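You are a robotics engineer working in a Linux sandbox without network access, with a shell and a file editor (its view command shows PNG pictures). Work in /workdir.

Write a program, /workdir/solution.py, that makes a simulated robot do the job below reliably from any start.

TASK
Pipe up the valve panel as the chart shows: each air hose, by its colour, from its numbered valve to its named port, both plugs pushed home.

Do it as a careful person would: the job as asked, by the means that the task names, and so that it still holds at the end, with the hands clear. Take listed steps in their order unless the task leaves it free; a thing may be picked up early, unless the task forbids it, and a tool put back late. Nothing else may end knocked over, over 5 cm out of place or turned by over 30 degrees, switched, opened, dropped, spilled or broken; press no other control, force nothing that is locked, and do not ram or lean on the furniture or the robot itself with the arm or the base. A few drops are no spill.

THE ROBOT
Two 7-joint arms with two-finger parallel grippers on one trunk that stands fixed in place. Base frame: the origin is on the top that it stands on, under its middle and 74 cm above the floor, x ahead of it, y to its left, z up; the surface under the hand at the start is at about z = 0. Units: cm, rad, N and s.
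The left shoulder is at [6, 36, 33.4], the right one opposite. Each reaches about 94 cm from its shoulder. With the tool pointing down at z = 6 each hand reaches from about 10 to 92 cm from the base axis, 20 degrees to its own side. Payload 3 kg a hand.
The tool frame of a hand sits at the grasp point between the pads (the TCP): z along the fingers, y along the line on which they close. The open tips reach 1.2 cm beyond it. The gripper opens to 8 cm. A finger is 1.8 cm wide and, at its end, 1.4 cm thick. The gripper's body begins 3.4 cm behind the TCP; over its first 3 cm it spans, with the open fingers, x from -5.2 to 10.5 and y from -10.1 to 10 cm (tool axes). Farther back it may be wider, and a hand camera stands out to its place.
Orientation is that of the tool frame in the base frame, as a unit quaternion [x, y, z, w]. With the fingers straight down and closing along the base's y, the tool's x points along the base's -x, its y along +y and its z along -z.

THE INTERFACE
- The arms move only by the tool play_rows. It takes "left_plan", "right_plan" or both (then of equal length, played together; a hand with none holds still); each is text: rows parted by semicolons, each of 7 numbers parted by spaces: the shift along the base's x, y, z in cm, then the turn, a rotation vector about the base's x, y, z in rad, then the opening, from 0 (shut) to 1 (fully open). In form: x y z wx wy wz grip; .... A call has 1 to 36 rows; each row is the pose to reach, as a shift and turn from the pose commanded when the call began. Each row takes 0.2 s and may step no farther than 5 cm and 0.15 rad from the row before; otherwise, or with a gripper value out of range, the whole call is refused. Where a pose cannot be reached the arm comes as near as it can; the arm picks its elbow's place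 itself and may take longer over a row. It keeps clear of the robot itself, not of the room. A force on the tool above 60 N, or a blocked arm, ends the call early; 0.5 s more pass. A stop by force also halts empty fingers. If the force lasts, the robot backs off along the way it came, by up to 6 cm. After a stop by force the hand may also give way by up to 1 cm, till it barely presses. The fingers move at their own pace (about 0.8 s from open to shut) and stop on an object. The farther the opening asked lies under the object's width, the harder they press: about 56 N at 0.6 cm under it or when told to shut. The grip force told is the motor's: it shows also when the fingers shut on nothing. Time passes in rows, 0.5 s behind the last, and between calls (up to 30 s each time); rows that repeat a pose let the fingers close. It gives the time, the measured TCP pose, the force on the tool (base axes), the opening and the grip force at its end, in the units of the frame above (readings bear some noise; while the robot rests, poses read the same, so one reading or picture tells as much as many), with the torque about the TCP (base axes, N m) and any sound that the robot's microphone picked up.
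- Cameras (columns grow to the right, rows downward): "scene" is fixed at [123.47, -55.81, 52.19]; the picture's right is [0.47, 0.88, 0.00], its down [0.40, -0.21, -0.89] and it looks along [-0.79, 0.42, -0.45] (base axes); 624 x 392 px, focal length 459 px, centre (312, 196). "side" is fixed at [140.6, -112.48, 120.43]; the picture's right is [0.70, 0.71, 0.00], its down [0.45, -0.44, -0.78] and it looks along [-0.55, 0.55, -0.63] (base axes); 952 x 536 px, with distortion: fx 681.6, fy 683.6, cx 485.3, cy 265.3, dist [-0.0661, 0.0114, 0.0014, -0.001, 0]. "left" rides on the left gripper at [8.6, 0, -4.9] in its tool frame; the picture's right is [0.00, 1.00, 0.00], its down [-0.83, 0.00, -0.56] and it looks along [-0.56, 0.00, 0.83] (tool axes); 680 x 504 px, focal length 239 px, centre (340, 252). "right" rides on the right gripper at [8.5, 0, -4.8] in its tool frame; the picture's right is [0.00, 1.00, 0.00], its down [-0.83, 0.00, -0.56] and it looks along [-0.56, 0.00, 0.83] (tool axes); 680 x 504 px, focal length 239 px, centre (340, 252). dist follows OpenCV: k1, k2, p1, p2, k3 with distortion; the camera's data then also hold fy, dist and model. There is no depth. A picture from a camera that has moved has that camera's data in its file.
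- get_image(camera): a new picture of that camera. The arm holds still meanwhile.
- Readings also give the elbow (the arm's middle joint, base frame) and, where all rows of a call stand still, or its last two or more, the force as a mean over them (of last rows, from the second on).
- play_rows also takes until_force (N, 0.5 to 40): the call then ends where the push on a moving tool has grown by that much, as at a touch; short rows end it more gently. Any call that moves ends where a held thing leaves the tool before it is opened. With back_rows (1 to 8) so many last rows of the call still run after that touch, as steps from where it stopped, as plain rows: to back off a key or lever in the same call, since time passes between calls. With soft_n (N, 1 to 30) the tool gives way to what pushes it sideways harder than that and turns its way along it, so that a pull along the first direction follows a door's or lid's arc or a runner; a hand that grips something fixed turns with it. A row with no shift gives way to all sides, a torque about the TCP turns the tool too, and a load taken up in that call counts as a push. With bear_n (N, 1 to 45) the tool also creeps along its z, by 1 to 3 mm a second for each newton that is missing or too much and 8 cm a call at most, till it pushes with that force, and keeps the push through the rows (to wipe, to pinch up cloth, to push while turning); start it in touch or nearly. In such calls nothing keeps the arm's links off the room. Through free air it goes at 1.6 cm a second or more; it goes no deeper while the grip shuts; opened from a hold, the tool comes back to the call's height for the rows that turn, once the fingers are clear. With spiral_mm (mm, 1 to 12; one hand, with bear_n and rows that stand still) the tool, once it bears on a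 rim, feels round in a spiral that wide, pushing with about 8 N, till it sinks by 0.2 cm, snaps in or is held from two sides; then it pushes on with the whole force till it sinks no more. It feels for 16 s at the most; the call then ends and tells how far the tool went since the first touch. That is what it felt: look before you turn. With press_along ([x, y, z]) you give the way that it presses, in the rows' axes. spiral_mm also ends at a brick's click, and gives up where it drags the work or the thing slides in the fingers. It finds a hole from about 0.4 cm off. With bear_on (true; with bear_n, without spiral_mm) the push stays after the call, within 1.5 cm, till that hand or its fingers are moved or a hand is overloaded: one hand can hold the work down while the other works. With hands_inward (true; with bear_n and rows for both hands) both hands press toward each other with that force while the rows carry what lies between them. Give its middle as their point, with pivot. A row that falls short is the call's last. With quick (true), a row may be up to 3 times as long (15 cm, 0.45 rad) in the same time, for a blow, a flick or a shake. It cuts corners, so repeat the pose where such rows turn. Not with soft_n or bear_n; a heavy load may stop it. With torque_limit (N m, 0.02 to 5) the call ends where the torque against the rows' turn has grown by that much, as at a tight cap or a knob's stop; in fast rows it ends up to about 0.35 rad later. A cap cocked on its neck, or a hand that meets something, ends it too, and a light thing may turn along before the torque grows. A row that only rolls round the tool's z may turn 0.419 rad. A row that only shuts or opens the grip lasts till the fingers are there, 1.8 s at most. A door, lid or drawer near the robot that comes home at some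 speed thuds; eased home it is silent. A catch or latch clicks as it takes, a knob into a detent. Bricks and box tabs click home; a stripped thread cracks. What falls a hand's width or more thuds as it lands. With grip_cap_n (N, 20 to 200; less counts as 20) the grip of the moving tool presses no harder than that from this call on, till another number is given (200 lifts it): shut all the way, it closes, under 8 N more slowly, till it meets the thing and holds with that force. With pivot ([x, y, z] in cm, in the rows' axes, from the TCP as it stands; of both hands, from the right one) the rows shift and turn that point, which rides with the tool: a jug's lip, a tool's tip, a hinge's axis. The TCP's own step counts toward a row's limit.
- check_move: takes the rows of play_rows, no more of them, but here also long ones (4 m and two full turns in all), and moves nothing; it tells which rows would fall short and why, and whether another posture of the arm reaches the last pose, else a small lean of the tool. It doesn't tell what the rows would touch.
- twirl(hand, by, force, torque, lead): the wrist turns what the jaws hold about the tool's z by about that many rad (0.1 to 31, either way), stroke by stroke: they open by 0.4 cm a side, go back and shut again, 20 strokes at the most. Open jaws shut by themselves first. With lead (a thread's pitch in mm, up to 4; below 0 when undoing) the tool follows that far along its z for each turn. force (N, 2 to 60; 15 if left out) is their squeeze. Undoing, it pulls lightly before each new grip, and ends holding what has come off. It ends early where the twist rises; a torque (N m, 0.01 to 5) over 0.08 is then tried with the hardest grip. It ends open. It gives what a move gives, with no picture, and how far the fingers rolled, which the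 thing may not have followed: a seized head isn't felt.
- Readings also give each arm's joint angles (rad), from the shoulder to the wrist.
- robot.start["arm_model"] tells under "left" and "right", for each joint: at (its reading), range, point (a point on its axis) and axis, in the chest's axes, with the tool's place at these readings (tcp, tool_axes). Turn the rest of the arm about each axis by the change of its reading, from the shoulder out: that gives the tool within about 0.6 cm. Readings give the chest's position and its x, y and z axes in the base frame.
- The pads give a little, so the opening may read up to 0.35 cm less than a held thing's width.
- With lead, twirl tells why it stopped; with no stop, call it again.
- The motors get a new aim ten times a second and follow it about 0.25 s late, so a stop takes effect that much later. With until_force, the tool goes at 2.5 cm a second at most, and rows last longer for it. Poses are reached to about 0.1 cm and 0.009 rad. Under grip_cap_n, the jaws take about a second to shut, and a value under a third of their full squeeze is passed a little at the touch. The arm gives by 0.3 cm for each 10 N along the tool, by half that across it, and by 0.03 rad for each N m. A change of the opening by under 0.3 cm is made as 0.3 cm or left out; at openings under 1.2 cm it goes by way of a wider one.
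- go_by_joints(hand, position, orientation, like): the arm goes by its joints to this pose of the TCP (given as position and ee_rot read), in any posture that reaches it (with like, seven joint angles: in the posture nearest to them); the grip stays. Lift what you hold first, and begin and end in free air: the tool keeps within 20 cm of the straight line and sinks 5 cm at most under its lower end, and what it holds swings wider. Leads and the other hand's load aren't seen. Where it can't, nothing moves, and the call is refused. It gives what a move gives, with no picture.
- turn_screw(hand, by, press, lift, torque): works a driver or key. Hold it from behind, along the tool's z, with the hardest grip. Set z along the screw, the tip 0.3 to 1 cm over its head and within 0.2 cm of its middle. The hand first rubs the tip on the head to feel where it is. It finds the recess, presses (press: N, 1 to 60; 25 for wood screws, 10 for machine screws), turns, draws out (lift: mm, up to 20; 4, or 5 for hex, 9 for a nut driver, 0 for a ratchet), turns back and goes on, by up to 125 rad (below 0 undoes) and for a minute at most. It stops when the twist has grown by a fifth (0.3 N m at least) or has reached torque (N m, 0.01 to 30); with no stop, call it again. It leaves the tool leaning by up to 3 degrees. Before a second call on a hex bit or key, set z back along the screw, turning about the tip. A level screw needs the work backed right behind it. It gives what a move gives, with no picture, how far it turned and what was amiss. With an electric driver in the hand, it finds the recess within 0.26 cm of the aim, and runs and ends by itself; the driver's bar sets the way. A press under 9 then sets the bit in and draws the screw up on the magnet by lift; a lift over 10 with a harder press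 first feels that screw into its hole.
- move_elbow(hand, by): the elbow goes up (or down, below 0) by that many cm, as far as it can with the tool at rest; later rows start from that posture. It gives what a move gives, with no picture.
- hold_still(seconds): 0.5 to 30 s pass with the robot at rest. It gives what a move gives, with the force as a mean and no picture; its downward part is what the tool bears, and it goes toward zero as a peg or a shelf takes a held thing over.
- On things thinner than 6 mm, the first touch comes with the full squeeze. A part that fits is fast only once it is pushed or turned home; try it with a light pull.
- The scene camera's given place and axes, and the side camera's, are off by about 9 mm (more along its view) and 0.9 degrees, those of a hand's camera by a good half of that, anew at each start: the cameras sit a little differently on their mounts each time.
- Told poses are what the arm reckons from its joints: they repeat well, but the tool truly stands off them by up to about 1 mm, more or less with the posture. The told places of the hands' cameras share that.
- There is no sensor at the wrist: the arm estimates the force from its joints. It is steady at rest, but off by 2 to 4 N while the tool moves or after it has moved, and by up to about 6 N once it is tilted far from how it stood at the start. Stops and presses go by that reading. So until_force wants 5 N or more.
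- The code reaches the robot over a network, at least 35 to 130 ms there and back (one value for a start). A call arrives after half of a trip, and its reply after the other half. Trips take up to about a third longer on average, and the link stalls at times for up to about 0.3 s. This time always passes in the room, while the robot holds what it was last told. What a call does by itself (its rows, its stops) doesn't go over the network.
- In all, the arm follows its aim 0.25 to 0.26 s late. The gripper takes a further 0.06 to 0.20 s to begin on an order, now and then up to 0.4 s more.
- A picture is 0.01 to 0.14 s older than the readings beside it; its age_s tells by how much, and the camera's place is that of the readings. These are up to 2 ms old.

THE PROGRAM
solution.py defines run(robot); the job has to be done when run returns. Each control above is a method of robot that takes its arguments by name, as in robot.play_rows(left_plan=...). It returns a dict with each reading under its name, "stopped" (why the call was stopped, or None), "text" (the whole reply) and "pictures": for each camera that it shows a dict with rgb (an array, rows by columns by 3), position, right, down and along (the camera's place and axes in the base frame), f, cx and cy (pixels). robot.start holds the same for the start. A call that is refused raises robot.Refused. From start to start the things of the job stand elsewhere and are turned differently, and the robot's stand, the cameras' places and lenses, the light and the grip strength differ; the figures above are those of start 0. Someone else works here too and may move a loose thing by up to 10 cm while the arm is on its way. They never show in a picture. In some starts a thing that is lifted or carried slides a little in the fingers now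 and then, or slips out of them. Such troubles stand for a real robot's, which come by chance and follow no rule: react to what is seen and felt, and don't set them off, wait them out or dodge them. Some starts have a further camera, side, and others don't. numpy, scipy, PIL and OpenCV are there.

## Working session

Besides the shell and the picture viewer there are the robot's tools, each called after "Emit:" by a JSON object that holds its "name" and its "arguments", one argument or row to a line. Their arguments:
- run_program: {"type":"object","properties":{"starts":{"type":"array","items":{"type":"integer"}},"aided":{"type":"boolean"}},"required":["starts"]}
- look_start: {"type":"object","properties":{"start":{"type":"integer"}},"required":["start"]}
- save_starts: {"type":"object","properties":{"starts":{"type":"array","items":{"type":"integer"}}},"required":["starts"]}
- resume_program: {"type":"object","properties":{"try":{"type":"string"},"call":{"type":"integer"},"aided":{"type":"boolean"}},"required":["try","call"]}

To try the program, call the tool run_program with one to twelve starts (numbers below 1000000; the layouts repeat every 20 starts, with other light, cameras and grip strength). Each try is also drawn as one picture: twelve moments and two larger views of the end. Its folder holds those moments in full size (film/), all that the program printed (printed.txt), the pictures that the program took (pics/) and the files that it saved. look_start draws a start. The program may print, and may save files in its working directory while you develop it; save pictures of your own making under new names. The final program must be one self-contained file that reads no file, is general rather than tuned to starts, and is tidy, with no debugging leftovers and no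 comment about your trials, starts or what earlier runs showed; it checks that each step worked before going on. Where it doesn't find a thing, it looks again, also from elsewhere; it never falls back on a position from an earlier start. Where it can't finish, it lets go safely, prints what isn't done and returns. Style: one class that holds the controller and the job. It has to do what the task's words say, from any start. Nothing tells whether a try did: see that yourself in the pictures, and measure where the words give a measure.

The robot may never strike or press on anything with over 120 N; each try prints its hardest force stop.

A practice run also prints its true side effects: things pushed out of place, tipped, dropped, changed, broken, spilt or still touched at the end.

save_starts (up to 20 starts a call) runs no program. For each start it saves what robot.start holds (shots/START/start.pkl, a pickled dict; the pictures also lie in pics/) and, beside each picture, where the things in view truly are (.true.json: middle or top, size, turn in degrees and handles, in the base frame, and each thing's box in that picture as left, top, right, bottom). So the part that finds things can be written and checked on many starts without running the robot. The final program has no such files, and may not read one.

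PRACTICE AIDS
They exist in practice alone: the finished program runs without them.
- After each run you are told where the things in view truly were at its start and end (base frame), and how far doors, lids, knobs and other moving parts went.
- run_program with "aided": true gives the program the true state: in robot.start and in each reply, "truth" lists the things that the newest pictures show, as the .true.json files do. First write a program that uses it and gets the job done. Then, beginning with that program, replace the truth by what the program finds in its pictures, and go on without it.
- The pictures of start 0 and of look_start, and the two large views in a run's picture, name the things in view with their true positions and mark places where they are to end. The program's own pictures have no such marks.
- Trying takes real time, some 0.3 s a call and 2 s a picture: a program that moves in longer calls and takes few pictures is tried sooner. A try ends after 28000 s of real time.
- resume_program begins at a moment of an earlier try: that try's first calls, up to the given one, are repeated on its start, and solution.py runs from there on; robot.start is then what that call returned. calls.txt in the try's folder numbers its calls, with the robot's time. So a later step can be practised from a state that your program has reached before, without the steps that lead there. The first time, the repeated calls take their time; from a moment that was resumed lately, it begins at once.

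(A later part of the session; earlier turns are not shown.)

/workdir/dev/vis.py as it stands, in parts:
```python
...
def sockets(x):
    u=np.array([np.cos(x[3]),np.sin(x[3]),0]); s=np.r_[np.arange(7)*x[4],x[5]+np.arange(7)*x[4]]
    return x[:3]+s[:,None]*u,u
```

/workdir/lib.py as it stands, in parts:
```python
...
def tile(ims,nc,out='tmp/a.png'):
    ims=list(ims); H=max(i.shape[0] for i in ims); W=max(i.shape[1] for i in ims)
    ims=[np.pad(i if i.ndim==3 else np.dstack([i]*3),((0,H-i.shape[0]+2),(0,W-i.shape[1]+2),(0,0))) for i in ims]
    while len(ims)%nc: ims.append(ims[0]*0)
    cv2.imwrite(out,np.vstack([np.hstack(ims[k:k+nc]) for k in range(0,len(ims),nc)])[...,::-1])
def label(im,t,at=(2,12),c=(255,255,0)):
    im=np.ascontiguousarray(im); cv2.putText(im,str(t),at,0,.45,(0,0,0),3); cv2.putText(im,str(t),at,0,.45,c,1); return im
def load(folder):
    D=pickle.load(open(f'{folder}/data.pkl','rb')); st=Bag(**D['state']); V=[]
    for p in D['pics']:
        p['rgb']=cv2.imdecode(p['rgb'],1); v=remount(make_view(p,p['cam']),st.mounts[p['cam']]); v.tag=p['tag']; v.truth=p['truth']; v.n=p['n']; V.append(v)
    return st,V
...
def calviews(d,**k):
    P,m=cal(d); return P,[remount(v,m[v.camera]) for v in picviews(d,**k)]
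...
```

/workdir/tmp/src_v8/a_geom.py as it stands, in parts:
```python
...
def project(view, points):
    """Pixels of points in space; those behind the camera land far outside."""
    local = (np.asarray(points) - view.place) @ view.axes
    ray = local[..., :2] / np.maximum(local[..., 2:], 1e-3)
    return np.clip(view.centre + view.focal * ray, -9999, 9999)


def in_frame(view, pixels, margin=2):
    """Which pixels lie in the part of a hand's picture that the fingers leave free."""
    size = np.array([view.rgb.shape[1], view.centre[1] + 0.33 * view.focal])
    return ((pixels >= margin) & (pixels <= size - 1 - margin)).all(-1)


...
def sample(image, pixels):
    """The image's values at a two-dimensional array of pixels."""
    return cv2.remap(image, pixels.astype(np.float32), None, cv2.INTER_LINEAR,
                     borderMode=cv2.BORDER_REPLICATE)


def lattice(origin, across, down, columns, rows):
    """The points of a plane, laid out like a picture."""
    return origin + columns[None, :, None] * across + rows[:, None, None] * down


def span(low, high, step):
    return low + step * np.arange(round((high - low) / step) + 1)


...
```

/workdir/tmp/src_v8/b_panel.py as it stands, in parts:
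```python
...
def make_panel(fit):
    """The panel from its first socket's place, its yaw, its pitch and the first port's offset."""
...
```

```bash
cd /workdir && sed -n 278,495p src/e_job.py
```

```text
            count = in_sight(self.view_from(eye, tool), self.panel, self.panel.sockets).sum()
            if count >= 5:
                stands.append(Bag(eye=eye, tool=tool, worth=count, novelty=9.0))
        while stands:
            stand = stands.pop(np.argmax([s.worth * s.novelty for s in stands]))
            posture = self.vantage(hand, stand.eye, stand.tool)
            if posture is None or not self.go(hand, posture):
                continue
            view = self.snap(hand)
            if len(find_rings(view, self.panel)) >= 3:
                yield view
            for s in stands:
                s.novelty = min(s.novelty, np.linalg.norm(turn_between(s.tool, stand.tool))
                                + np.linalg.norm(s.eye - stand.eye) / 40)

    def best_fit(self, rough):
        """The fit that explains the most rings in all views of the sockets.

        Sockets look alike and may be miscounted, which leaves stray rings. Then the fit begins anew
        from places round the rough panel.
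        """
        for view in self.socket_views:
            view.rings = find_rings(remount(view, self.mounts[view.camera]), self.panel)
        best = fit_sockets(self.panel, self.mounts, self.socket_views)
        for along, depth in product((0, -2, 2, -4, 4), (0, -2.5, 2.5)):
            if best.strays:
                other = fit_sockets(displaced(rough, along, depth), EXACT_MOUNTS, self.socket_views)
                best = min(best, other, key=lambda fit: fit.strays)
        return best

    def study_chart(self):
        """Reads the chart and the ports' labels, if need be from elsewhere and with the other hand."""
        labels = np.array([label_plane(self.panel, socket) for socket in self.panel.sockets[ROWS:]])
        for along, out, up in ((0, 0, 0), (2, -1, -3), (-8, 3, 4), (8, 2, 2), (-16, 6, 9), (0, 10, 14)):
            sheet = self.look_at(chart_plane(self.panel)[::50, 80:-79:40],
                                 on_table(self.panel, 31 + along, 4 + out, 36 + up))
            ports = self.look_at(labels[:, ::23, ::41],
                                 on_table(self.panel, 44 + along, 15 + out, 22 + up))
            self.chart = sheet and ports and read_chart(sheet, ports, self.panel)
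            if self.chart:
                return
            self.hands.reverse()
        raise RuntimeError("the chart could not be read")

    def survey(self, spot):
        """Looks over the table from a spot and lists the hoses' loose ends."""
        along, out, height = spot
        corners = [on_table(self.panel, along + side * height, out + edge * height)
                   for side in (-1, 1) for edge in (-0.48, 0.45)]
        view = self.look_at(corners, on_table(self.panel, *spot))
        if view is None:
            return []
        self.table = map_table(view, self.panel, on_table(self.panel, 30, 22, 0.6), (130, 64), 0.15)
        return [end for colour in self.chart for end in self.loose_ends(colour)]

    def loose_ends(self, colour):
        """This hose's unplugged ends, each with its socket and the hose's line from it on."""
        wanted = [socket for socket in self.chart[colour] if socket not in self.panel.seated]
        line = find_hose(self.table, colour) if wanted else []
        if len(line) < 12:
            return []
        anchor = None
        if len(wanted) == 2:
            lines = sorted([line, line[::-1]], key=lambda way: way[0] @ self.panel.along)
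        else:
            anchor = self.panel.sockets[sum(self.chart[colour]) - wanted[0]] - 2 * self.panel.inward
            nearest = np.linalg.norm(line - anchor, axis=1).argmin()
            lines = [line if 2 * nearest > len(line) else line[::-1]]
        return [Bag(colour=colour, socket=socket, line=way, anchor=anchor,
                    plug=fit_plug(self.table, colour, way[0], bearing(way[0] - way[3])))
                for socket, way in zip(wanted, lines)]

    def close_look(self, hand, place, height):
        """A fine map of what lies at this height round a place."""
        view = remount(self.snap(hand), self.mounts[hand])
        middle = above(self.panel, place, height)
        return map_table(view, self.panel, middle, (26, 26), 0.08, self.table.palette)

    def locate(self, hand, plug):
        """The plug under the hovering hand, from two looks side by side; None if it isn't there."""
        self.opening[hand] = NARROW
        table = self.close_look(hand, plug.place, PLUG_RADIUS)
        plug = fit_plug(table, plug.colour, plug.place, plug.heading)
        self.note("close", plug.doubt, hemmed_in(table, plug), plug=plug, table=table)
        if plug.doubt > 0.3:
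            return None
        place, tool = self.pose(hand)
        for aside in sorted((place + 6 * tool[:, 1], place - 6 * tool[:, 1]),
                            key=lambda spot: -hand_gap(self.panel, spot, tool)):
            if self.can_follow(hand, [(aside, tool)]) and self.move(hand, [(aside, tool)]):
                table = self.close_look(hand, plug.place, PLUG_RADIUS)
                self.move(hand, [(place, tool)])
                again = fit_plug(table, plug.colour, plug.place, plug.heading)
                self.note("stereo", again.doubt, in_depth(plug, again).place[2] - plug.place[2], in_depth(plug, again).pitch, plug=in_depth(plug, again), table=table)
                return in_depth(plug, again)
        return plug

    # ------------------------------------------------------------ plugging in

    def plan_plugging(self, plug, socket):
        """The best arm, grip and posture to take this plug straight to its socket; or None."""
        best = None
        for (rank, grip), hand in product(enumerate(PLUG_GRIPS), self.hands):
            if best and best.cost < 0.5 * rank + 0.8:
                break
            plan = self.plan(hand, plug_route(self.panel, plug, socket, grip).poses)
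            if plan:
                plan.grip, plan.cost = grip, plan.cost + 0.5 * rank
                best = cheapest([best, plan])
        return best

    def plug_in(self, end, plan):
        """Goes to a plug, has a close look and takes it to its socket; tells whether it sits."""
        plug = end.plug
        for _ in range(2):
            plug = plan and self.go(plan.hand, plan.posture) and self.locate(plan.hand, plug)
            if not plug:
                break
            if self.can_follow(plan.hand, plug_route(self.panel, plug, end.socket, plan.grip).poses[1:]):
                seated = self.seat(plan.hand, plug, end.socket, plan.grip)
                self.let_go(plan.hand)
                return seated
            self.note("cannot follow", why=(plan.hand, plug_route(self.panel, plug, end.socket, plan.grip).poses[1:]))
            plan = self.plan_plugging(plug, end.socket)
        return False

    def seat(self, hand, plug, socket, grip):
        """Picks up the plug under the hand and pushes it home, or else lays it back."""
        height = self.touch_down(hand, plug_route(self.panel, plug, socket, grip).pick)
        pick = self.pose(hand)
        held = height < plug.place[2] - self.panel.table + 0.3 and 1.2 < self.take_hold(hand, height) < 1.7
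        self.note("touch", height, self.width(hand), hand=hand)
        if not held:
            return False
        plug.place[2] = max(plug.place[2] + height * (height < 0.25), self.panel.table + height + 0.25)
        route = plug_route(self.panel, plug, socket, grip, pick)
        if self.carry(hand, route.carry) and self.insert(hand, *route.mouth):
            self.panel.seated.add(socket)
            self.note("seated")
            return True
        self.take_back(hand, route)
        return False

    def take_back(self, hand, route):
        """Lays what the hand still holds back the way it came."""
        place = self.pose(hand)[0]
        leg = np.argmin([rod_distance(place, start[0], end[0], 0)
                         for start, end in zip(route.carry, route.carry[1:])])
        if self.width(hand) > 0.2 and self.carry(hand, route.carry[leg::-1]):
            self.touch_down(hand, route.pick)

    def carry(self, hand, poses):
        """Carries a hose, feeling for it to go taut; tells whether it arrived in the grip."""
        return self.move(hand, poses, 2.0, until_force=18) and self.width(hand) > 0.2

    def press(self, hand, push, steps=STILL, **options):
        """Bears toward the panel with this force while the rows play."""
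        self.play(hand, steps, press_along=self.panel.inward.tolist(), bear_n=push, **options)

    def depth(self, hand, mouth):
        """How far the TCP has gone in past its place with the plug at the socket's mouth."""
        return (self.pose(hand)[0] - mouth) @ self.panel.inward

    def insert(self, hand, mouth, tool):
        """Feels the plug into its socket and pushes it home; tells whether it sits."""
        inward = self.panel.inward
        for lift in (0, -0.45, 0.45):
            if not self.move(hand, [(mouth + lift * UP - 0.6 * inward, tool)], 0.5) or self.width(hand) < 1.1:
                break
            rest = self.force(hand)
            self.press(hand, 12, spiral_mm=5)
            self.note("felt", lift, (self.pose(hand)[0] - mouth) @ self.panel.axes, hand=hand)
            felt = self.depth(hand, mouth)
            entered, askew = 0.3 < felt < STEM + 0.2, felt >= STEM + 0.2
            if (self.snapped() or entered) and self.push_home(hand, mouth, rest):
                return True
            if entered and self.depth(hand, mouth) > 0.7:
                return self.push_from_behind(hand, mouth, tool, rest)
            self.note("failed", hand=hand, shot=True)
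            self.move(hand, [(self.pose(hand)[0] - (self.depth(hand, mouth) + 1) * inward, tool)], 0.4)
            if askew:
                break
        return False

    def push_from_behind(self, hand, mouth, tool, rest):
        """Grips the hose behind a plug that is half in and pushes on the plug's back."""
        inward = self.panel.inward
        behind = np.r_[mouth[:2], self.panel.origin[2]] - 1.8 * inward
        self.set_fingers(hand, 2.5)
        self.note("opened", hand=hand)
        self.move(hand, [(mouth + 0.5 * inward, tool), (behind, tool)], 0.6)
        self.note("behind", hand=hand, shot=True)
        if self.set_fingers(hand, 0) > 0.2 and self.push_home(hand, mouth - inward, rest):
            return True
        self.note("failed", hand=hand, shot=True)
        self.move(hand, [(behind - 1.5 * inward, tool)], 0.4)
        return False

    def snapped(self):
        return any(line.startswith("heard") and "snap" in line for line in self.reply["text"].split("\n"))

    def push_home(self, hand, mouth, rest):
        """Pushes and rocks the plug, giving way to side forces, till it snaps in; tells if it did.

        The snap comes a little before the plug's stop, so a firmer push follows it.
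        """
        inward, aside, given = self.panel.inward, np.zeros(3), np.zeros(6)
        parts, home = np.minimum(np.arange(1, 8) / 4, 1)[:, None], self.snapped()
        for push, pitch, yaw in PUSHES:
            rock = self.panel.axes @ [pitch, 0, yaw] - given[3:]
            step = np.r_[aside + np.cross(inward, rock) * (GRIP_BACK + PLUG_TIP - STEM / 3), rock]
            self.press(hand, push, parts * step)
            given += step
            home, force = home or self.snapped(), self.force(hand) - rest
            self.note("push", f"{push}/{pitch}/{yaw}", force @ self.panel.axes, home, hand=hand)
            if home or self.width(hand) < 0.2 or self.depth(hand, mouth) > STEM:
                break
            aside = 0.03 * (force - (force @ inward) * inward)
```

```bash
cd /workdir && cat src/a_geom.py src/b_panel.py
```

```text
# ---------------------------------------------------------------- geometry and pictures


def unit(v):
    v = np.asarray(v, float)
    return v / np.linalg.norm(v, axis=-1, keepdims=True)


def level(angle):
    """The horizontal unit vector with this bearing."""
    return np.array([np.cos(angle), np.sin(angle), 0.0])


def bearing(v):
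    return float(np.arctan2(v[1], v[0]))


def turn(vector):
    return Rotation.from_rotvec(vector).as_matrix()


def turn_between(start, end):
    return Rotation.from_matrix(end @ np.swapaxes(start, -1, -2)).as_rotvec()


def tool_axes(heading, lean, camera_ahead=True):
    """The tool's axes with the fingers leaning from straight down toward a heading."""
    z = np.sin(lean) * level(heading) - np.cos(lean) * UP
    x = (np.cos(lean) * level(heading) + np.sin(lean) * UP) * (1 if camera_ahead else -1)
    return np.column_stack([x, np.cross(z, x), z])


def make_view(picture, camera):
    """A picture with its camera; pixel centres lie at whole numbers."""
    axes = np.column_stack([picture["right"], picture["down"], picture["along"]])
    return Bag(camera=camera, rgb=np.ascontiguousarray(picture["rgb"]),
               place=np.array(picture["position"], float),
               axes=Rotation.from_matrix(axes).as_matrix(),
               focal=picture["f"], centre=np.array([picture["cx"], picture["cy"]]) - 0.5)


def remount(view, error):
    """The view with its camera shifted and turned by a mounting error."""
    return Bag(**{**vars(view), "place": view.place + view.axes @ error[:3],
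                  "axes": view.axes @ turn(error[3:])})


def project(view, points):
    """Pixels of points in space; those behind the camera land far outside."""
    local = (np.asarray(points) - view.place) @ view.axes
    ray = local[..., :2] / np.maximum(local[..., 2:], 1e-3)
    return np.clip(view.centre + view.focal * ray, -9999, 9999)


def in_frame(view, pixels, margin=2):
    """Which pixels lie in the part of a hand's picture that the fingers leave free."""
    size = np.array([view.rgb.shape[1], view.centre[1] + 0.33 * view.focal])
    return ((pixels >= margin) & (pixels <= size - 1 - margin)).all(-1)


def find_pads(views):
    """The pixels that the open fingers' black pads take up in all these views of one hand."""
    dark = np.max([view.rgb for view in views], axis=(0, 3)) < 100
    below = (np.arange(len(dark)) - views[0].centre[1]) / views[0].focal
    return (cv2.erode(np.uint8(dark), disc(2)) > 0) & (abs(below - 0.46) < 0.2)[:, None]


def sample(image, pixels):
    """The image's values at a two-dimensional array of pixels."""
    return cv2.remap(image, pixels.astype(np.float32), None, cv2.INTER_LINEAR,
                     borderMode=cv2.BORDER_REPLICATE)


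def lattice(origin, across, down, columns, rows):
    """The points of a plane, laid out like a picture."""
    return origin + columns[None, :, None] * across + rows[:, None, None] * down


def span(low, high, step):
    return low + step * np.arange(round((high - low) / step) + 1)


def ramp(value, zero, one):
    return np.clip((value - zero) / (one - zero), 0, 1).astype(np.float32)


def disc(radius):
    size = 2 * int(round(radius)) + 1
    return cv2.getStructuringElement(cv2.MORPH_ELLIPSE, (size, size))


# ---------------------------------------------------------------- the panel
# Panel coordinates run from the first valve's socket: along the row, into the panel, up.


def make_panel(fit):
    """The panel from its first socket's place, its yaw, its pitch and the first port's offset."""
    along, inward = level(fit[3]), level(fit[3] + np.pi / 2)
    offsets = np.r_[np.arange(ROWS) * fit[4], fit[5] + np.arange(ROWS) * fit[4]]
    return Bag(fit=fit, origin=fit[:3], along=along, inward=inward, heading=bearing(inward),
               axes=np.column_stack([along, inward, UP]), length=offsets[-1], pitch=fit[4],
               sockets=fit[:3] + offsets[:, None] * along, table=fit[2] - SOCKET_HEIGHT,
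               seated=set())


def displaced(panel, along, depth):
    return make_panel(panel.fit + np.r_[panel.axes @ [along, depth, 0], 0, 0, 0])


def on_table(panel, along, out, height=0.0):
    """The point so far along the panel, out from its face and above the table."""
    return panel.origin + panel.axes @ [along, -out, height - SOCKET_HEIGHT]


def above(panel, place, height):
    """The point straight over or under a place at this height above the table."""
    return np.r_[place[:2], panel.table + height]


def guess_panel(views):
    """A rough panel from overhead views, by its row of white valves with black coils; or None."""
    xs, ys = span(-10, 115, 0.5), span(-80, 80, 0.5)
    tops = []
    for view in views:
        pixels = project(view, lattice(VALVE_TOP * UP, level(0), level(np.pi / 2), xs, ys))
        grey = sample(view.rgb, pixels).mean(-1) / np.median(view.rgb)
        tops.append(np.float32(in_frame(view, pixels) * np.clip(grey - 1, -0.6, 0.4)))
    x, y = np.meshgrid(span(-17, 17, 0.5), span(-17, 17, 0.5))
    best, found = 0.2, None
    for yaw in np.radians(np.arange(0, 360, 1.5)):
        along, depth = x * np.cos(yaw) + y * np.sin(yaw), y * np.cos(yaw) - x * np.sin(yaw)
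        comb = np.cos(2 * np.pi * along / PITCH) * (abs(along) < PITCH * ROWS / 2)
        valves, coils = ramp(abs(depth - 2.7), 2.5, 2.0), ramp(abs(depth - 6.5), 1.8, 1.3)
        kernel = comb * (valves - coils) + 0.4 * np.maximum(comb, 0) * (valves - 1.45 * coils)
        score = np.max([cv2.filter2D(top, -1, 2 * kernel / abs(kernel).sum()) for top in tops], 0)
        if score.max() > best:
            best, (row, column) = score.max(), np.unravel_index(score.argmax(), score.shape)
            first = np.array([xs[column], ys[row], SOCKET_HEIGHT]) - 3 * PITCH * level(yaw)
            found = make_panel(np.r_[first, yaw, PITCH, FIRST_PORT])
    return found


def ring_pattern():
    """An empty socket from the front: a dark bore in a blue collar in a steel ring."""
    radius = np.hypot(*np.meshgrid(span(-1.35, 1.35, 0.05), span(-1.35, 1.35, 0.05)))
    pattern = np.zeros(radius.shape + (3,)) + (30, 35, 42)
    for edge, colour in ((1.1, (160, 160, 165)), (0.8, (20, 80, 160)), (0.36, (15, 15, 15))):
        pattern += ramp(radius, edge + 0.025, edge - 0.025)[..., None] * (colour - pattern)
    return cv2.GaussianBlur(pattern.astype(np.float32), (0, 0), 1.4)


RING_PATTERN = ring_pattern()


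def in_sight(view, panel, points):
    """Which points of the panel's face a view takes in, not too much from the side."""
    return in_frame(view, project(view, points), 12) & (unit(points - view.place) @ panel.inward > 0.3)


def find_rings(view, panel):
    """The pixels of the empty sockets that show, even if the panel stands a little nearer or farther."""
    return max((rings_on_face(view, displaced(panel, 0, depth)) for depth in (0, -2.5, 2.5)), key=len)


def rings_on_face(view, panel):
    points = lattice(panel.origin, panel.along, UP, span(-9, 69, 0.05), span(-6.5, 6.5, 0.05))
    face = sample(view.rgb, project(view, points)).astype(np.float32)
    score = cv2.matchTemplate(face, RING_PATTERN, cv2.TM_CCOEFF_NORMED)
    peaks = (score > 0.78) & (score == cv2.dilate(score, np.ones((41, 41))))
    rings, half = np.empty((0, 3)), len(RING_PATTERN) // 2
    for row, column in np.argwhere(peaks[1:-1, 1:-1]) + 1:
        aside, up = (0.05 * (after - before) / (4 * peak - 2 * before - 2 * after) for before, peak, after
                     in (score[row, column - 1:column + 2], score[row - 1:row + 2, column]))
        rings = np.vstack([rings, points[row + half, column + half] + aside * panel.along + up * UP])
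    return project(view, rings[in_sight(view, panel, rings)])


def number_rings(view, panel, pixels, within):
    """The sockets' numbers and the pixels of those rings that show within so far of a socket."""
    scale = np.linalg.norm(panel.sockets - view.place, axis=1) / view.focal
    apart = np.linalg.norm(pixels[:, None] - project(view, panel.sockets), axis=-1)
    numbers = apart.argmin(1)
    near = apart.min(1) * scale[numbers] < within
    return numbers[near], pixels[near]


def adjust(panel, mounts, sightings):
    """Fits the panel and the hand cameras' mounting errors to all sightings of sockets."""
    def misfits(values):
        sockets = make_panel(values[:6]).sockets
        errors = dict(zip(HANDS, values[6:].reshape(2, 6)))
        parts = [(values[4:6] - [PITCH, FIRST_PORT]) * [0.5, 0.06],
                 values[6:] * np.tile([0.2, 0.2, 0.1, 15, 15, 15], 2)]
        for view, numbers, pixels in sightings:
            seen = project(remount(view, errors[view.camera]), sockets[numbers])
            distance = np.linalg.norm(sockets[numbers] - view.place, axis=1, keepdims=True)
            parts.append(((seen - pixels) * np.minimum(distance, 25) / view.focal).ravel())
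        return np.concatenate(parts)

    start = np.r_[panel.fit, mounts["left"], mounts["right"]]
    values = least_squares(misfits, start, loss="soft_l1", f_scale=0.1, x_scale="jac", max_nfev=30).x
    return make_panel(values[:6]), dict(zip(HANDS, values[6:].reshape(2, 6)))


def fit_sockets(panel, mounts, views):
    """A panel and mounting errors near these, the sockets seen, and how many rings match no socket."""
    def sightings(within):
        return [(view, *number_rings(remount(view, mounts[view.camera]), panel, view.rings, within))
                for view in views]

    for within in (8, 3, 1):
        refined = adjust(panel, mounts, sightings(within))
        if abs(refined[0].sockets - panel.sockets).max() < PITCH:
            panel, mounts = refined
    sockets = [number for _, numbers, _ in sightings(0.3) for number in numbers]
    return Bag(panel=panel, mounts=mounts, sockets=set(sockets),
               strays=sum(len(view.rings) for view in views) - len(sockets))
```

```bash
cd /workdir && cat lib.py; cat build.sh; cat dev/log.py; cat dev/full.py; cat tmp/x2.py tmp/x4.py tmp/x1.py
```

```text
import glob,pickle,sys,time,json
for _f in sorted(glob.glob('/workdir/src/*.py')): exec(compile(open(_f).read(),_f,'exec'))
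np.set_printoptions(precision=3,suppress=True,linewidth=170)
def start(i): return pickle.load(open(f'/workdir/shots/{i}/start.pkl','rb'))
def tile(ims,nc,out='tmp/a.png'):
    ims=list(ims); H=max(i.shape[0] for i in ims); W=max(i.shape[1] for i in ims)
    ims=[np.pad(i if i.ndim==3 else np.dstack([i]*3),((0,H-i.shape[0]+2),(0,W-i.shape[1]+2),(0,0))) for i in ims]
    while len(ims)%nc: ims.append(ims[0]*0)
    cv2.imwrite(out,np.vstack([np.hstack(ims[k:k+nc]) for k in range(0,len(ims),nc)])[...,::-1])
def label(im,t,at=(2,12),c=(255,255,0)):
    im=np.ascontiguousarray(im); cv2.putText(im,str(t),at,0,.45,(0,0,0),3); cv2.putText(im,str(t),at,0,.45,c,1); return im
def load(folder):
    D=pickle.load(open(f'{folder}/data.pkl','rb')); st=Bag(**D['state']); V=[]
    for p in D['pics']:
        p['rgb']=cv2.imdecode(p['rgb'],1); v=remount(make_view(p,p['cam']),st.mounts[p['cam']]); v.tag=p['tag']; v.truth=p['truth']; v.n=p['n']; V.append(v)
    return st,V
def folder(i): return sorted(glob.glob(f'/workdir/runs/00[789]_start{i}'))[-1]
COL=dict(red=(255,0,0),orange=(255,140,0),yellow=(255,255,0),green=(0,200,0),blue=(40,110,255),white=(255,255,255),black=(200,0,200))
def paint(T):
    return np.clip(sum(l[...,None]*np.array(COL[c]) for c,l in T.layers.items()),0,255).astype(np.uint8)
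def px(T,p): return np.round((np.asarray(p)-T.corner)@T.axes).astype(np.int32)
def job(i,f=None):
    st,V=load(f or folder(i)); j=PanelPiper(Bag(start=start(i%20))); j.panel=make_panel(st.panel.fit); j.mounts=st.mounts; j.hands=['right','left']
    j.chart={'blue':(0,9),'red':(1,7),'yellow':(2,8),'green':(3,11),'black':(4,10),'white':(5,13),'orange':(6,12)}
    return j,V
wrap=lambda a:(a+np.pi)%(2*np.pi)-np.pi
def picviews(d,upto=10**9,lo=1):
    V=[]
    for f in sorted(glob.glob(d+'/pics/*.png'),key=lambda f:int(f.split('/')[-1].split('_')[0])):
        n,cam=f.split('/')[-1][:-4].split('_')
        if not lo<=int(n)<=upto or cam not in HANDS: continue
        p=json.load(open(f[:-4]+'.json')); p['rgb']=cv2.imread(f)[...,::-1]; v=make_view(p,cam); v.n=int(n); V.append(v)
    return V
def rebuild(d):
    """panel and mounts of an unlogged run from its pictures; returns job and the views after calibration"""
    V=picviews(d,110); i=int(d.split('start')[-1]); j=PanelPiper(Bag(start=start(i%20)))
    k=next(k for k in range(2,99) if V[k].place[2]>=28)
    j.tour_sockets=lambda h:(v for v in V[2:k] if v.camera==h and len(find_rings(v,j.panel))>=3)
    j.ok=j.calibrate(guess_panel(V[:2]))
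    j.chart={'blue':(0,9),'red':(1,7),'yellow':(2,8),'green':(3,11),'black':(4,10),'white':(5,13),'orange':(6,12)}
    return j,[remount(v,j.mounts[v.camera]) for v in V[k:]]
def cal(d):
    """cached (panel, mounts) of any run"""
    import os
    f='/workdir/tmp/cal/'+d.strip('/').split('/')[-1]+'.pkl'
    if not os.path.exists(f):
        if os.path.exists(d+'/data.pkl'):
            st=pickle.load(open(d+'/data.pkl','rb'))['state']; r=(st['panel'].fit,st['mounts'])
        else:
            j,_=rebuild(d); r=(j.panel.fit,j.mounts)
        pickle.dump(r,open(f,'wb'))
    fit,m=pickle.load(open(f,'rb')); return make_panel(fit),m
def calviews(d,**k):
    P,m=cal(d); return P,[remount(v,m[v.camera]) for v in picviews(d,**k)]
CHART={'blue':(0,9),'red':(1,7),'yellow':(2,8),'green':(3,11),'black':(4,10),'white':(5,13),'orange':(6,12)}
#!/bin/bash
# build.sh [dev file]: concatenates src into solution.py, with a dev tail if given
cd /workdir; cat src/*.py > solution.py
if [ -n "$1" ]; then cat dev/log.py "$1" >> solution.py; fi
python3 -c "compile(open('solution.py').read(),'s','exec')"

import pickle, time, traceback
np.set_printoptions(precision=2, suppress=True, linewidth=200)
class Spy:
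    """dev: logs calls to log.txt and keeps pictures"""
    def __init__(s, robot):
        s.r=robot; s.start=robot.start; s.Refused=robot.Refused; s.lines=[]; s.n=0; s.t=0; s.pics=[]; s.job=None; s.truth=robot.start.get('truth')
    def log(s,*a): s.lines.append(' '.join(str(x) for x in a))
    def __getattr__(s,name):
        def call(**kw):
            s.n+=1
            if s.t>CAP and name=='get_image': raise TimeoutError
            h=kw.get('hand') or kw.get('camera') or ('left' if 'left_plan' in kw else 'right')
            opts={k:v for k,v in kw.items() if k not in('left_plan','right_plan','hand','orientation','position','like','press_along')}
            try: r=getattr(s.r,name)(**kw)
            except s.Refused as e:
                s.log(s.n,name,h,'REFUSED',str(e)[:300],np.array(kw.get('like',0))); raise
            s.truth=r.get('truth',s.truth)
            if name=='get_image':
                p=dict(r['pictures'][h]); p['cam']=h; p['n']=s.n; p['truth']=s.truth; p['tag']=traceback.extract_stack()[-3].name+'/'+traceback.extract_stack()[-4].name
                p['rgb']=cv2.imencode('.png',p['rgb'])[1]; s.pics.append(p); s.log(s.n,'pic',len(s.pics)-1,h,p['tag'])
            elif h+'_position' in r:
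                q=np.array(r[h+'_joint angles']); s.t=r['t']
                heard=[l for l in r['text'].split('\n') if l.startswith('heard')]
                s.log(s.n,r['t'],name[:4],h[0],r[h+'_position'],'F',r[h+'_contact_force'],'w',r[h+'_grip_width'],'q',q,('dq %.2f'%abs(q-kw['like']).max()) if 'like' in kw else '',opts or '',heard or '',(r['stopped'] or '')[:150])
            return r
        return call
    def save(s):
        open('log.txt','w').write('\n'.join(s.lines)+'\n')
        j=s.job
        state={k:v for k,v in vars(j).items() if k not in('robot','reply','sightings')}
        pickle.dump(dict(pics=s.pics,state=state),open('data.pkl','wb'))
def fmt(x):
    if isinstance(x,(float,np.floating)): return '%.2f'%x
    if isinstance(x,(tuple,list)): return '('+' '.join(fmt(y) for y in x)+')'
    return str(x)
def _note(self,*a,**k):
    spy=self.robot; out=[fmt(x) for x in a]
    if 'colour' in k: spy.colour=k['colour']
    if 'plug' in k: spy.colour=k['plug'].colour
    tr=[x for x in (spy.truth or []) if x['name']==str(vars(spy).get('colour'))+' hose plug']
    if 'hand' in k and tr:
        p,R=self.pose(k['hand']); x=min(tr,key=lambda x:np.linalg.norm(x['centre']-p)); h=bearing(R[:,2]); d=x['centre']-p
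        out+=['inhand',fmt((d@level(h),d@level(h+np.pi/2),d[2])),'tilt',str(x.get('tilt'))]
    if 'plug' in k and tr:
        p=k['plug']; x=min(tr,key=lambda x:np.linalg.norm(x['centre']-p.place)); d=p.place-x['centre']; out+=['err',fmt((d@level(p.heading),d@level(p.heading+np.pi/2),d[2])),'tilt',str(x.get('tilt'))]
    if 'end' in k or 'table' in k:
        T=k.get('table') or self.table; im=T.picture.copy(); px=lambda p:np.round((np.asarray(p)-T.corner)@T.axes).astype(np.int32)
        p=k['end'].plug if 'end' in k else k.get('plug')
        if 'end' in k: cv2.polylines(im,[px(k['end'].line)],False,(255,0,255))
        if p: cv2.polylines(im,[px(patch(p.place,p.heading,np.array([-2.2,2.2]),np.array([-1.2,1.2])).reshape(4,3)[[0,1,3,2]])],True,(0,255,255))
        cv2.imwrite('%s_%03d.jpg'%('s' if 'end' in k else 'c',spy.n),im[...,::-1])
    if 'why' in k:
        h,poses=k['why']; poses=[self.pose(h),*poses]; g=[hand_gap(self.panel,*p) for p in poses]; w='gap%d'%np.argmin(g) if min(g)<.1 else 'fingers'; q=self.posture(h)[None]; S=between(poses,5.,.25)
        for n,p in enumerate(S if min(g)>=.1 else []):
            q,there=reach(self.arms[h],q,*p,6); r=joint_room(self.arms[h],q)[0]; c=self.clearance(h,q)[0]
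            if not(there[0] and r>.01 and c>-.3): w='%d/%d:%s'%(n,len(S),'ik' if not there[0] else 'joint' if r<=.01 else 'clear%.1f'%c); break
        out.append(w)
    if k.get('shot'):
        for cam in (k['hand'],'side' if 'side' in spy.start['pictures'] else 'scene'):
            spy.n+=1; cv2.imwrite('%s_%03d.jpg'%('h' if cam==k['hand'] else 'o',spy.n),spy.r.get_image(camera=cam)['pictures'][cam]['rgb'][...,::-1])
    if a[0]=='WORK': out.append('t%d'%spy.t)
    spy.log('#' if a[0].isupper() else '#   ',spy.n,*out)
PanelPiper.note=_note

_carry=PanelPiper.carry
def _c(self,hand,poses):
    a=_carry(self,hand,poses); self.note("carried",a,self.width(hand),hand=hand,shot=not a); return a
PanelPiper.carry=_c
wrap=lambda a:(a+np.pi)%(2*np.pi)-np.pi
CAP=3800
def run(robot):
    spy=Spy(robot); j=spy.job=PanelPiper(spy); t=time.process_time()
    try:
        j.do_job()
    except TimeoutError: pass
    finally:
        print('seated',len(j.panel.seated),'rounds',sum('WORK' in l for l in spy.lines),'cpu',round(time.process_time()-t)); spy.save()
exec(open('lib.py').read())
# collect rectified end patches
D=[]
for d in sorted(glob.glob('runs/02[245]_*')+glob.glob('runs/03[124]_*')):
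    if d.endswith(('025_start126','032_start147')): continue
    P,m=cal(d)
    ns=sorted(int(f.split('/')[-1].split('_')[0]) for f in glob.glob(d+'/pics/*.png'))
    P,V=calviews(d,lo=ns[-24])
    S=[v for v in V if v.place[2]>39]
    D.append(dict(name=d[5:].replace('start',''),fit=P.fit,views=V[-2:],survey=S[-1] if S else None))
    if d.endswith('034_start151'): D.append(dict(name='151a',fit=P.fit,views=[v for v in V if v.n in(805,807)],survey=S[-1]))
pickle.dump(D,open('tmp/ends.pkl','wb')); print(len(D),[x['name'] for x in D if x['survey'] is None])
exec(open('lib.py').read())
D=[x for x in pickle.load(open('tmp/ends.pkl','rb')) if x['name'][:3] in('025','031','032','034','151')]; ims=[]
for x in D:
    P=make_panel(x['fit']); row=[]
    for s in (5,6,12,13,4,10):
        v=x['views'][s//7]
        im=sample(v.rgb,project(v,lattice(P.sockets[s],P.along,-P.inward,span(-1.3,1.3,.05),span(-1.6,4.4,.05))))
        for d in (2.9,): im[round((d+1.6)/.05),[*range(0,12),*range(41,53)]]=(255,0,255)
        row.append(im)
    ims.append(label(np.hstack(row),x['name'],(2,117)))
tile(ims,5)
exec(open('lib.py').read())
cv2.setNumThreads(1)
for d in sys.argv[1:]:
    try: cal(d)
    except Exception as e: print(d,repr(e))
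```

```bash
cd /workdir && export OMP_NUM_THREADS=1 && cat > tmp/x6.py <<'E'
exec(open('lib.py').read())
D=pickle.load(open('tmp/ends.pkl','rb')); np.set_printoptions(precision=2)
def prof(view,panel,socket,outs,a=(.45,.65),w=(.1,.5)):
    def colour(side,out):
        return np.median(sample(view.rgb,project(view,lattice(socket,panel.along,-panel.inward,side*span(*a,.05),out))),axis=(0,1))
    near=span(*w,.05)
    return np.array([np.prod([np.linalg.norm(colour(s,o+near)-colour(s,o-near)) for s in (-1,1)]) for o in outs])
def m1(view,panel,socket):
    outs=span(2.6,4.0,.1); return outs[prof(view,panel,socket,outs).argmax()]
def m4(view,panel,socket,a=(.45,.65)):
    # change point: body colour up to the shoulder, something else after it
    outs=span(1.6,4.6,.05); cs=[]
    for side in (-1,1):
        c=np.median(sample(view.rgb,project(view,lattice(socket,panel.along,-panel.inward,side*span(*a,.05),outs))).astype(float),axis=1)
        cs.append(np.linalg.norm(c-np.median(c[(outs>2.0)&(outs<2.6)],axis=0),axis=1))
    cs=np.array(cs); res=[]
    for c in cs:
        top=np.percentile(c[outs>2.7],80); res.append(outs[(outs>2.6)&(c>0.5*top)][0])
    return min(res)
ok=np.array([x['name'][:3]!='022' and '151' not in x['name'] for x in D])
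for name,f in (('m1',m1),('m4',m4)):
    print(name)
    for shift in (0,.65):
        R=np.array([[f(x['views'][s//7],make_panel(x['fit']),make_panel(x['fit']).sockets[s]+shift*make_panel(x['fit']).inward) for s in range(14)] for x in D])
        print(np.percentile(R[ok],[50,95,100] if not shift else [0,5,50],axis=0))
        if not shift: print(R[['151' in x['name'] for x in D]][:,3:7])
E
time python3 tmp/x6.py
```

```text
m1
[[2.9  2.9  2.9  2.9  2.9  2.9  2.9  2.9  2.9  2.9  2.9  2.8  2.9  2.9 ]
 [3.   2.9  3.   2.9  3.15 3.   3.   3.   3.   2.9  3.8  2.9  3.   3.  ]
 [3.1  2.9  3.   2.9  3.9  3.   3.   3.   3.   3.   4.   2.9  3.   3.  ]]
[[3.8 3.5 3.6 2.9]
 [3.3 2.6 3.5 2.9]]
[[3.4  3.2  3.4  3.2  3.2  3.5  3.4  3.3  3.2  3.2  3.   3.2  3.4  3.4 ]
 [3.4  3.4  3.45 3.4  3.4  3.5  3.4  3.4  3.45 3.4  3.4  3.2  3.45 3.5 ]
 [3.5  3.5  3.5  3.5  3.6  3.6  3.5  3.5  3.5  3.5  3.5  3.5  3.5  3.6 ]]
m4
[[2.75 2.75 2.9  2.85 2.9  2.9  2.8  2.75 2.85 2.85 2.9  2.85 2.85 2.85]
 [2.9  2.85 2.98 2.95 3.08 3.   2.9  2.9  2.95 2.93 3.33 2.95 2.9  2.95]
 [2.95 2.95 3.   3.   3.5  3.   2.95 3.   3.   2.95 3.55 3.   2.95 3.  ]]
[[3.   2.95 3.4  2.75]
 [3.   2.65 3.3  2.65]]
[[2.95 3.05 3.3  2.95 2.65 3.4  3.25 3.1  3.25 3.1  2.65 2.85 3.05 3.3 ]
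 [3.12 3.12 3.4  3.08 2.75 3.45 3.3  3.2  3.35 3.12 2.85 2.9  3.33 3.35]
 [3.4  3.35 3.55 3.5  2.9  3.55 3.45 3.4  3.5  3.45 3.5  3.1  3.45 3.5 ]]
real	0m5.740s
user	0m5.496s
sys	0m0.125s
```

```bash
cd /workdir && export OMP_NUM_THREADS=1 && cat > tmp/x7.py <<'E'
exec(open('lib.py').read())
P,V=calviews('runs/034_start151',lo=665)
ims=[]
for v in V:
    s=P.sockets[5]; c=project(v,s-1.5*P.inward)
    if not in_frame(v,c,5) and not (0<c[0]<680 and 0<c[1]<504): continue
    r=int(6*v.focal/np.linalg.norm(s-v.place))
    if r<45: continue
    M=np.array([[150/r,0,150-c[0]*150/r],[0,150/r,150-c[1]*150/r]])
    ims.append(label(cv2.warpAffine(v.rgb,M,(300,300),flags=cv2.INTER_CUBIC),v.n))
print(len(ims)); tile(ims,5)
E
python3 tmp/x7.py; sed -n 675,700p runs/034_start151/calls.txt | cut -c1-200; sed -n 798,812p runs/034_start151/calls.txt | cut -c1-200; tail -3 runs/034_start151/calls.txt | cut -c1-200
```

```text
20
675 1499.6 s play_rows
676 1513.2 s play_rows
677 1514.2 s play_rows
678 1518.8 s play_rows
679 1520.0 s play_rows
680 1520.9 s play_rows
681 1530.5 s play_rows
682 1532.5 s play_rows
683 1534.5 s play_rows
684 1536.5 s play_rows
685 1538.1 s play_rows
686 1540.1 s play_rows
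687 1541.8 s play_rows
688 1544.1 s play_rows
689 1546.1 s play_rows
690 1548.7 s play_rows
691 1548.8 s get_image
692 1553.2 s go_by_joints
693 1553.2 s get_image
694 1558.9 s go_by_joints
695 1561.4 s go_by_joints
696 1564.3 s go_by_joints
697 1566.2 s go_by_joints
698 1566.3 s get_image
699 1570.4 s play_rows
700 1574.3 s play_rows
798 1773.6 s play_rows
799 1775.6 s play_rows
800 1778.2 s play_rows
801 1778.4 s get_image
802 1779.4 s go_by_joints
803 1780.3 s go_by_joints
804 1784.7 s play_rows
805 1787.1 s play_rows
806 1789.1 s play_rows
807 1791.4 s play_rows
808 1791.5 s get_image
809 1792.6 s go_by_joints
810 1793.6 s go_by_joints
811 1798.0 s play_rows
812 1799.5 s play_rows
899 1965.6 s go_by_joints
900 1966.7 s go_by_joints
901 1966.8 s get_image
```

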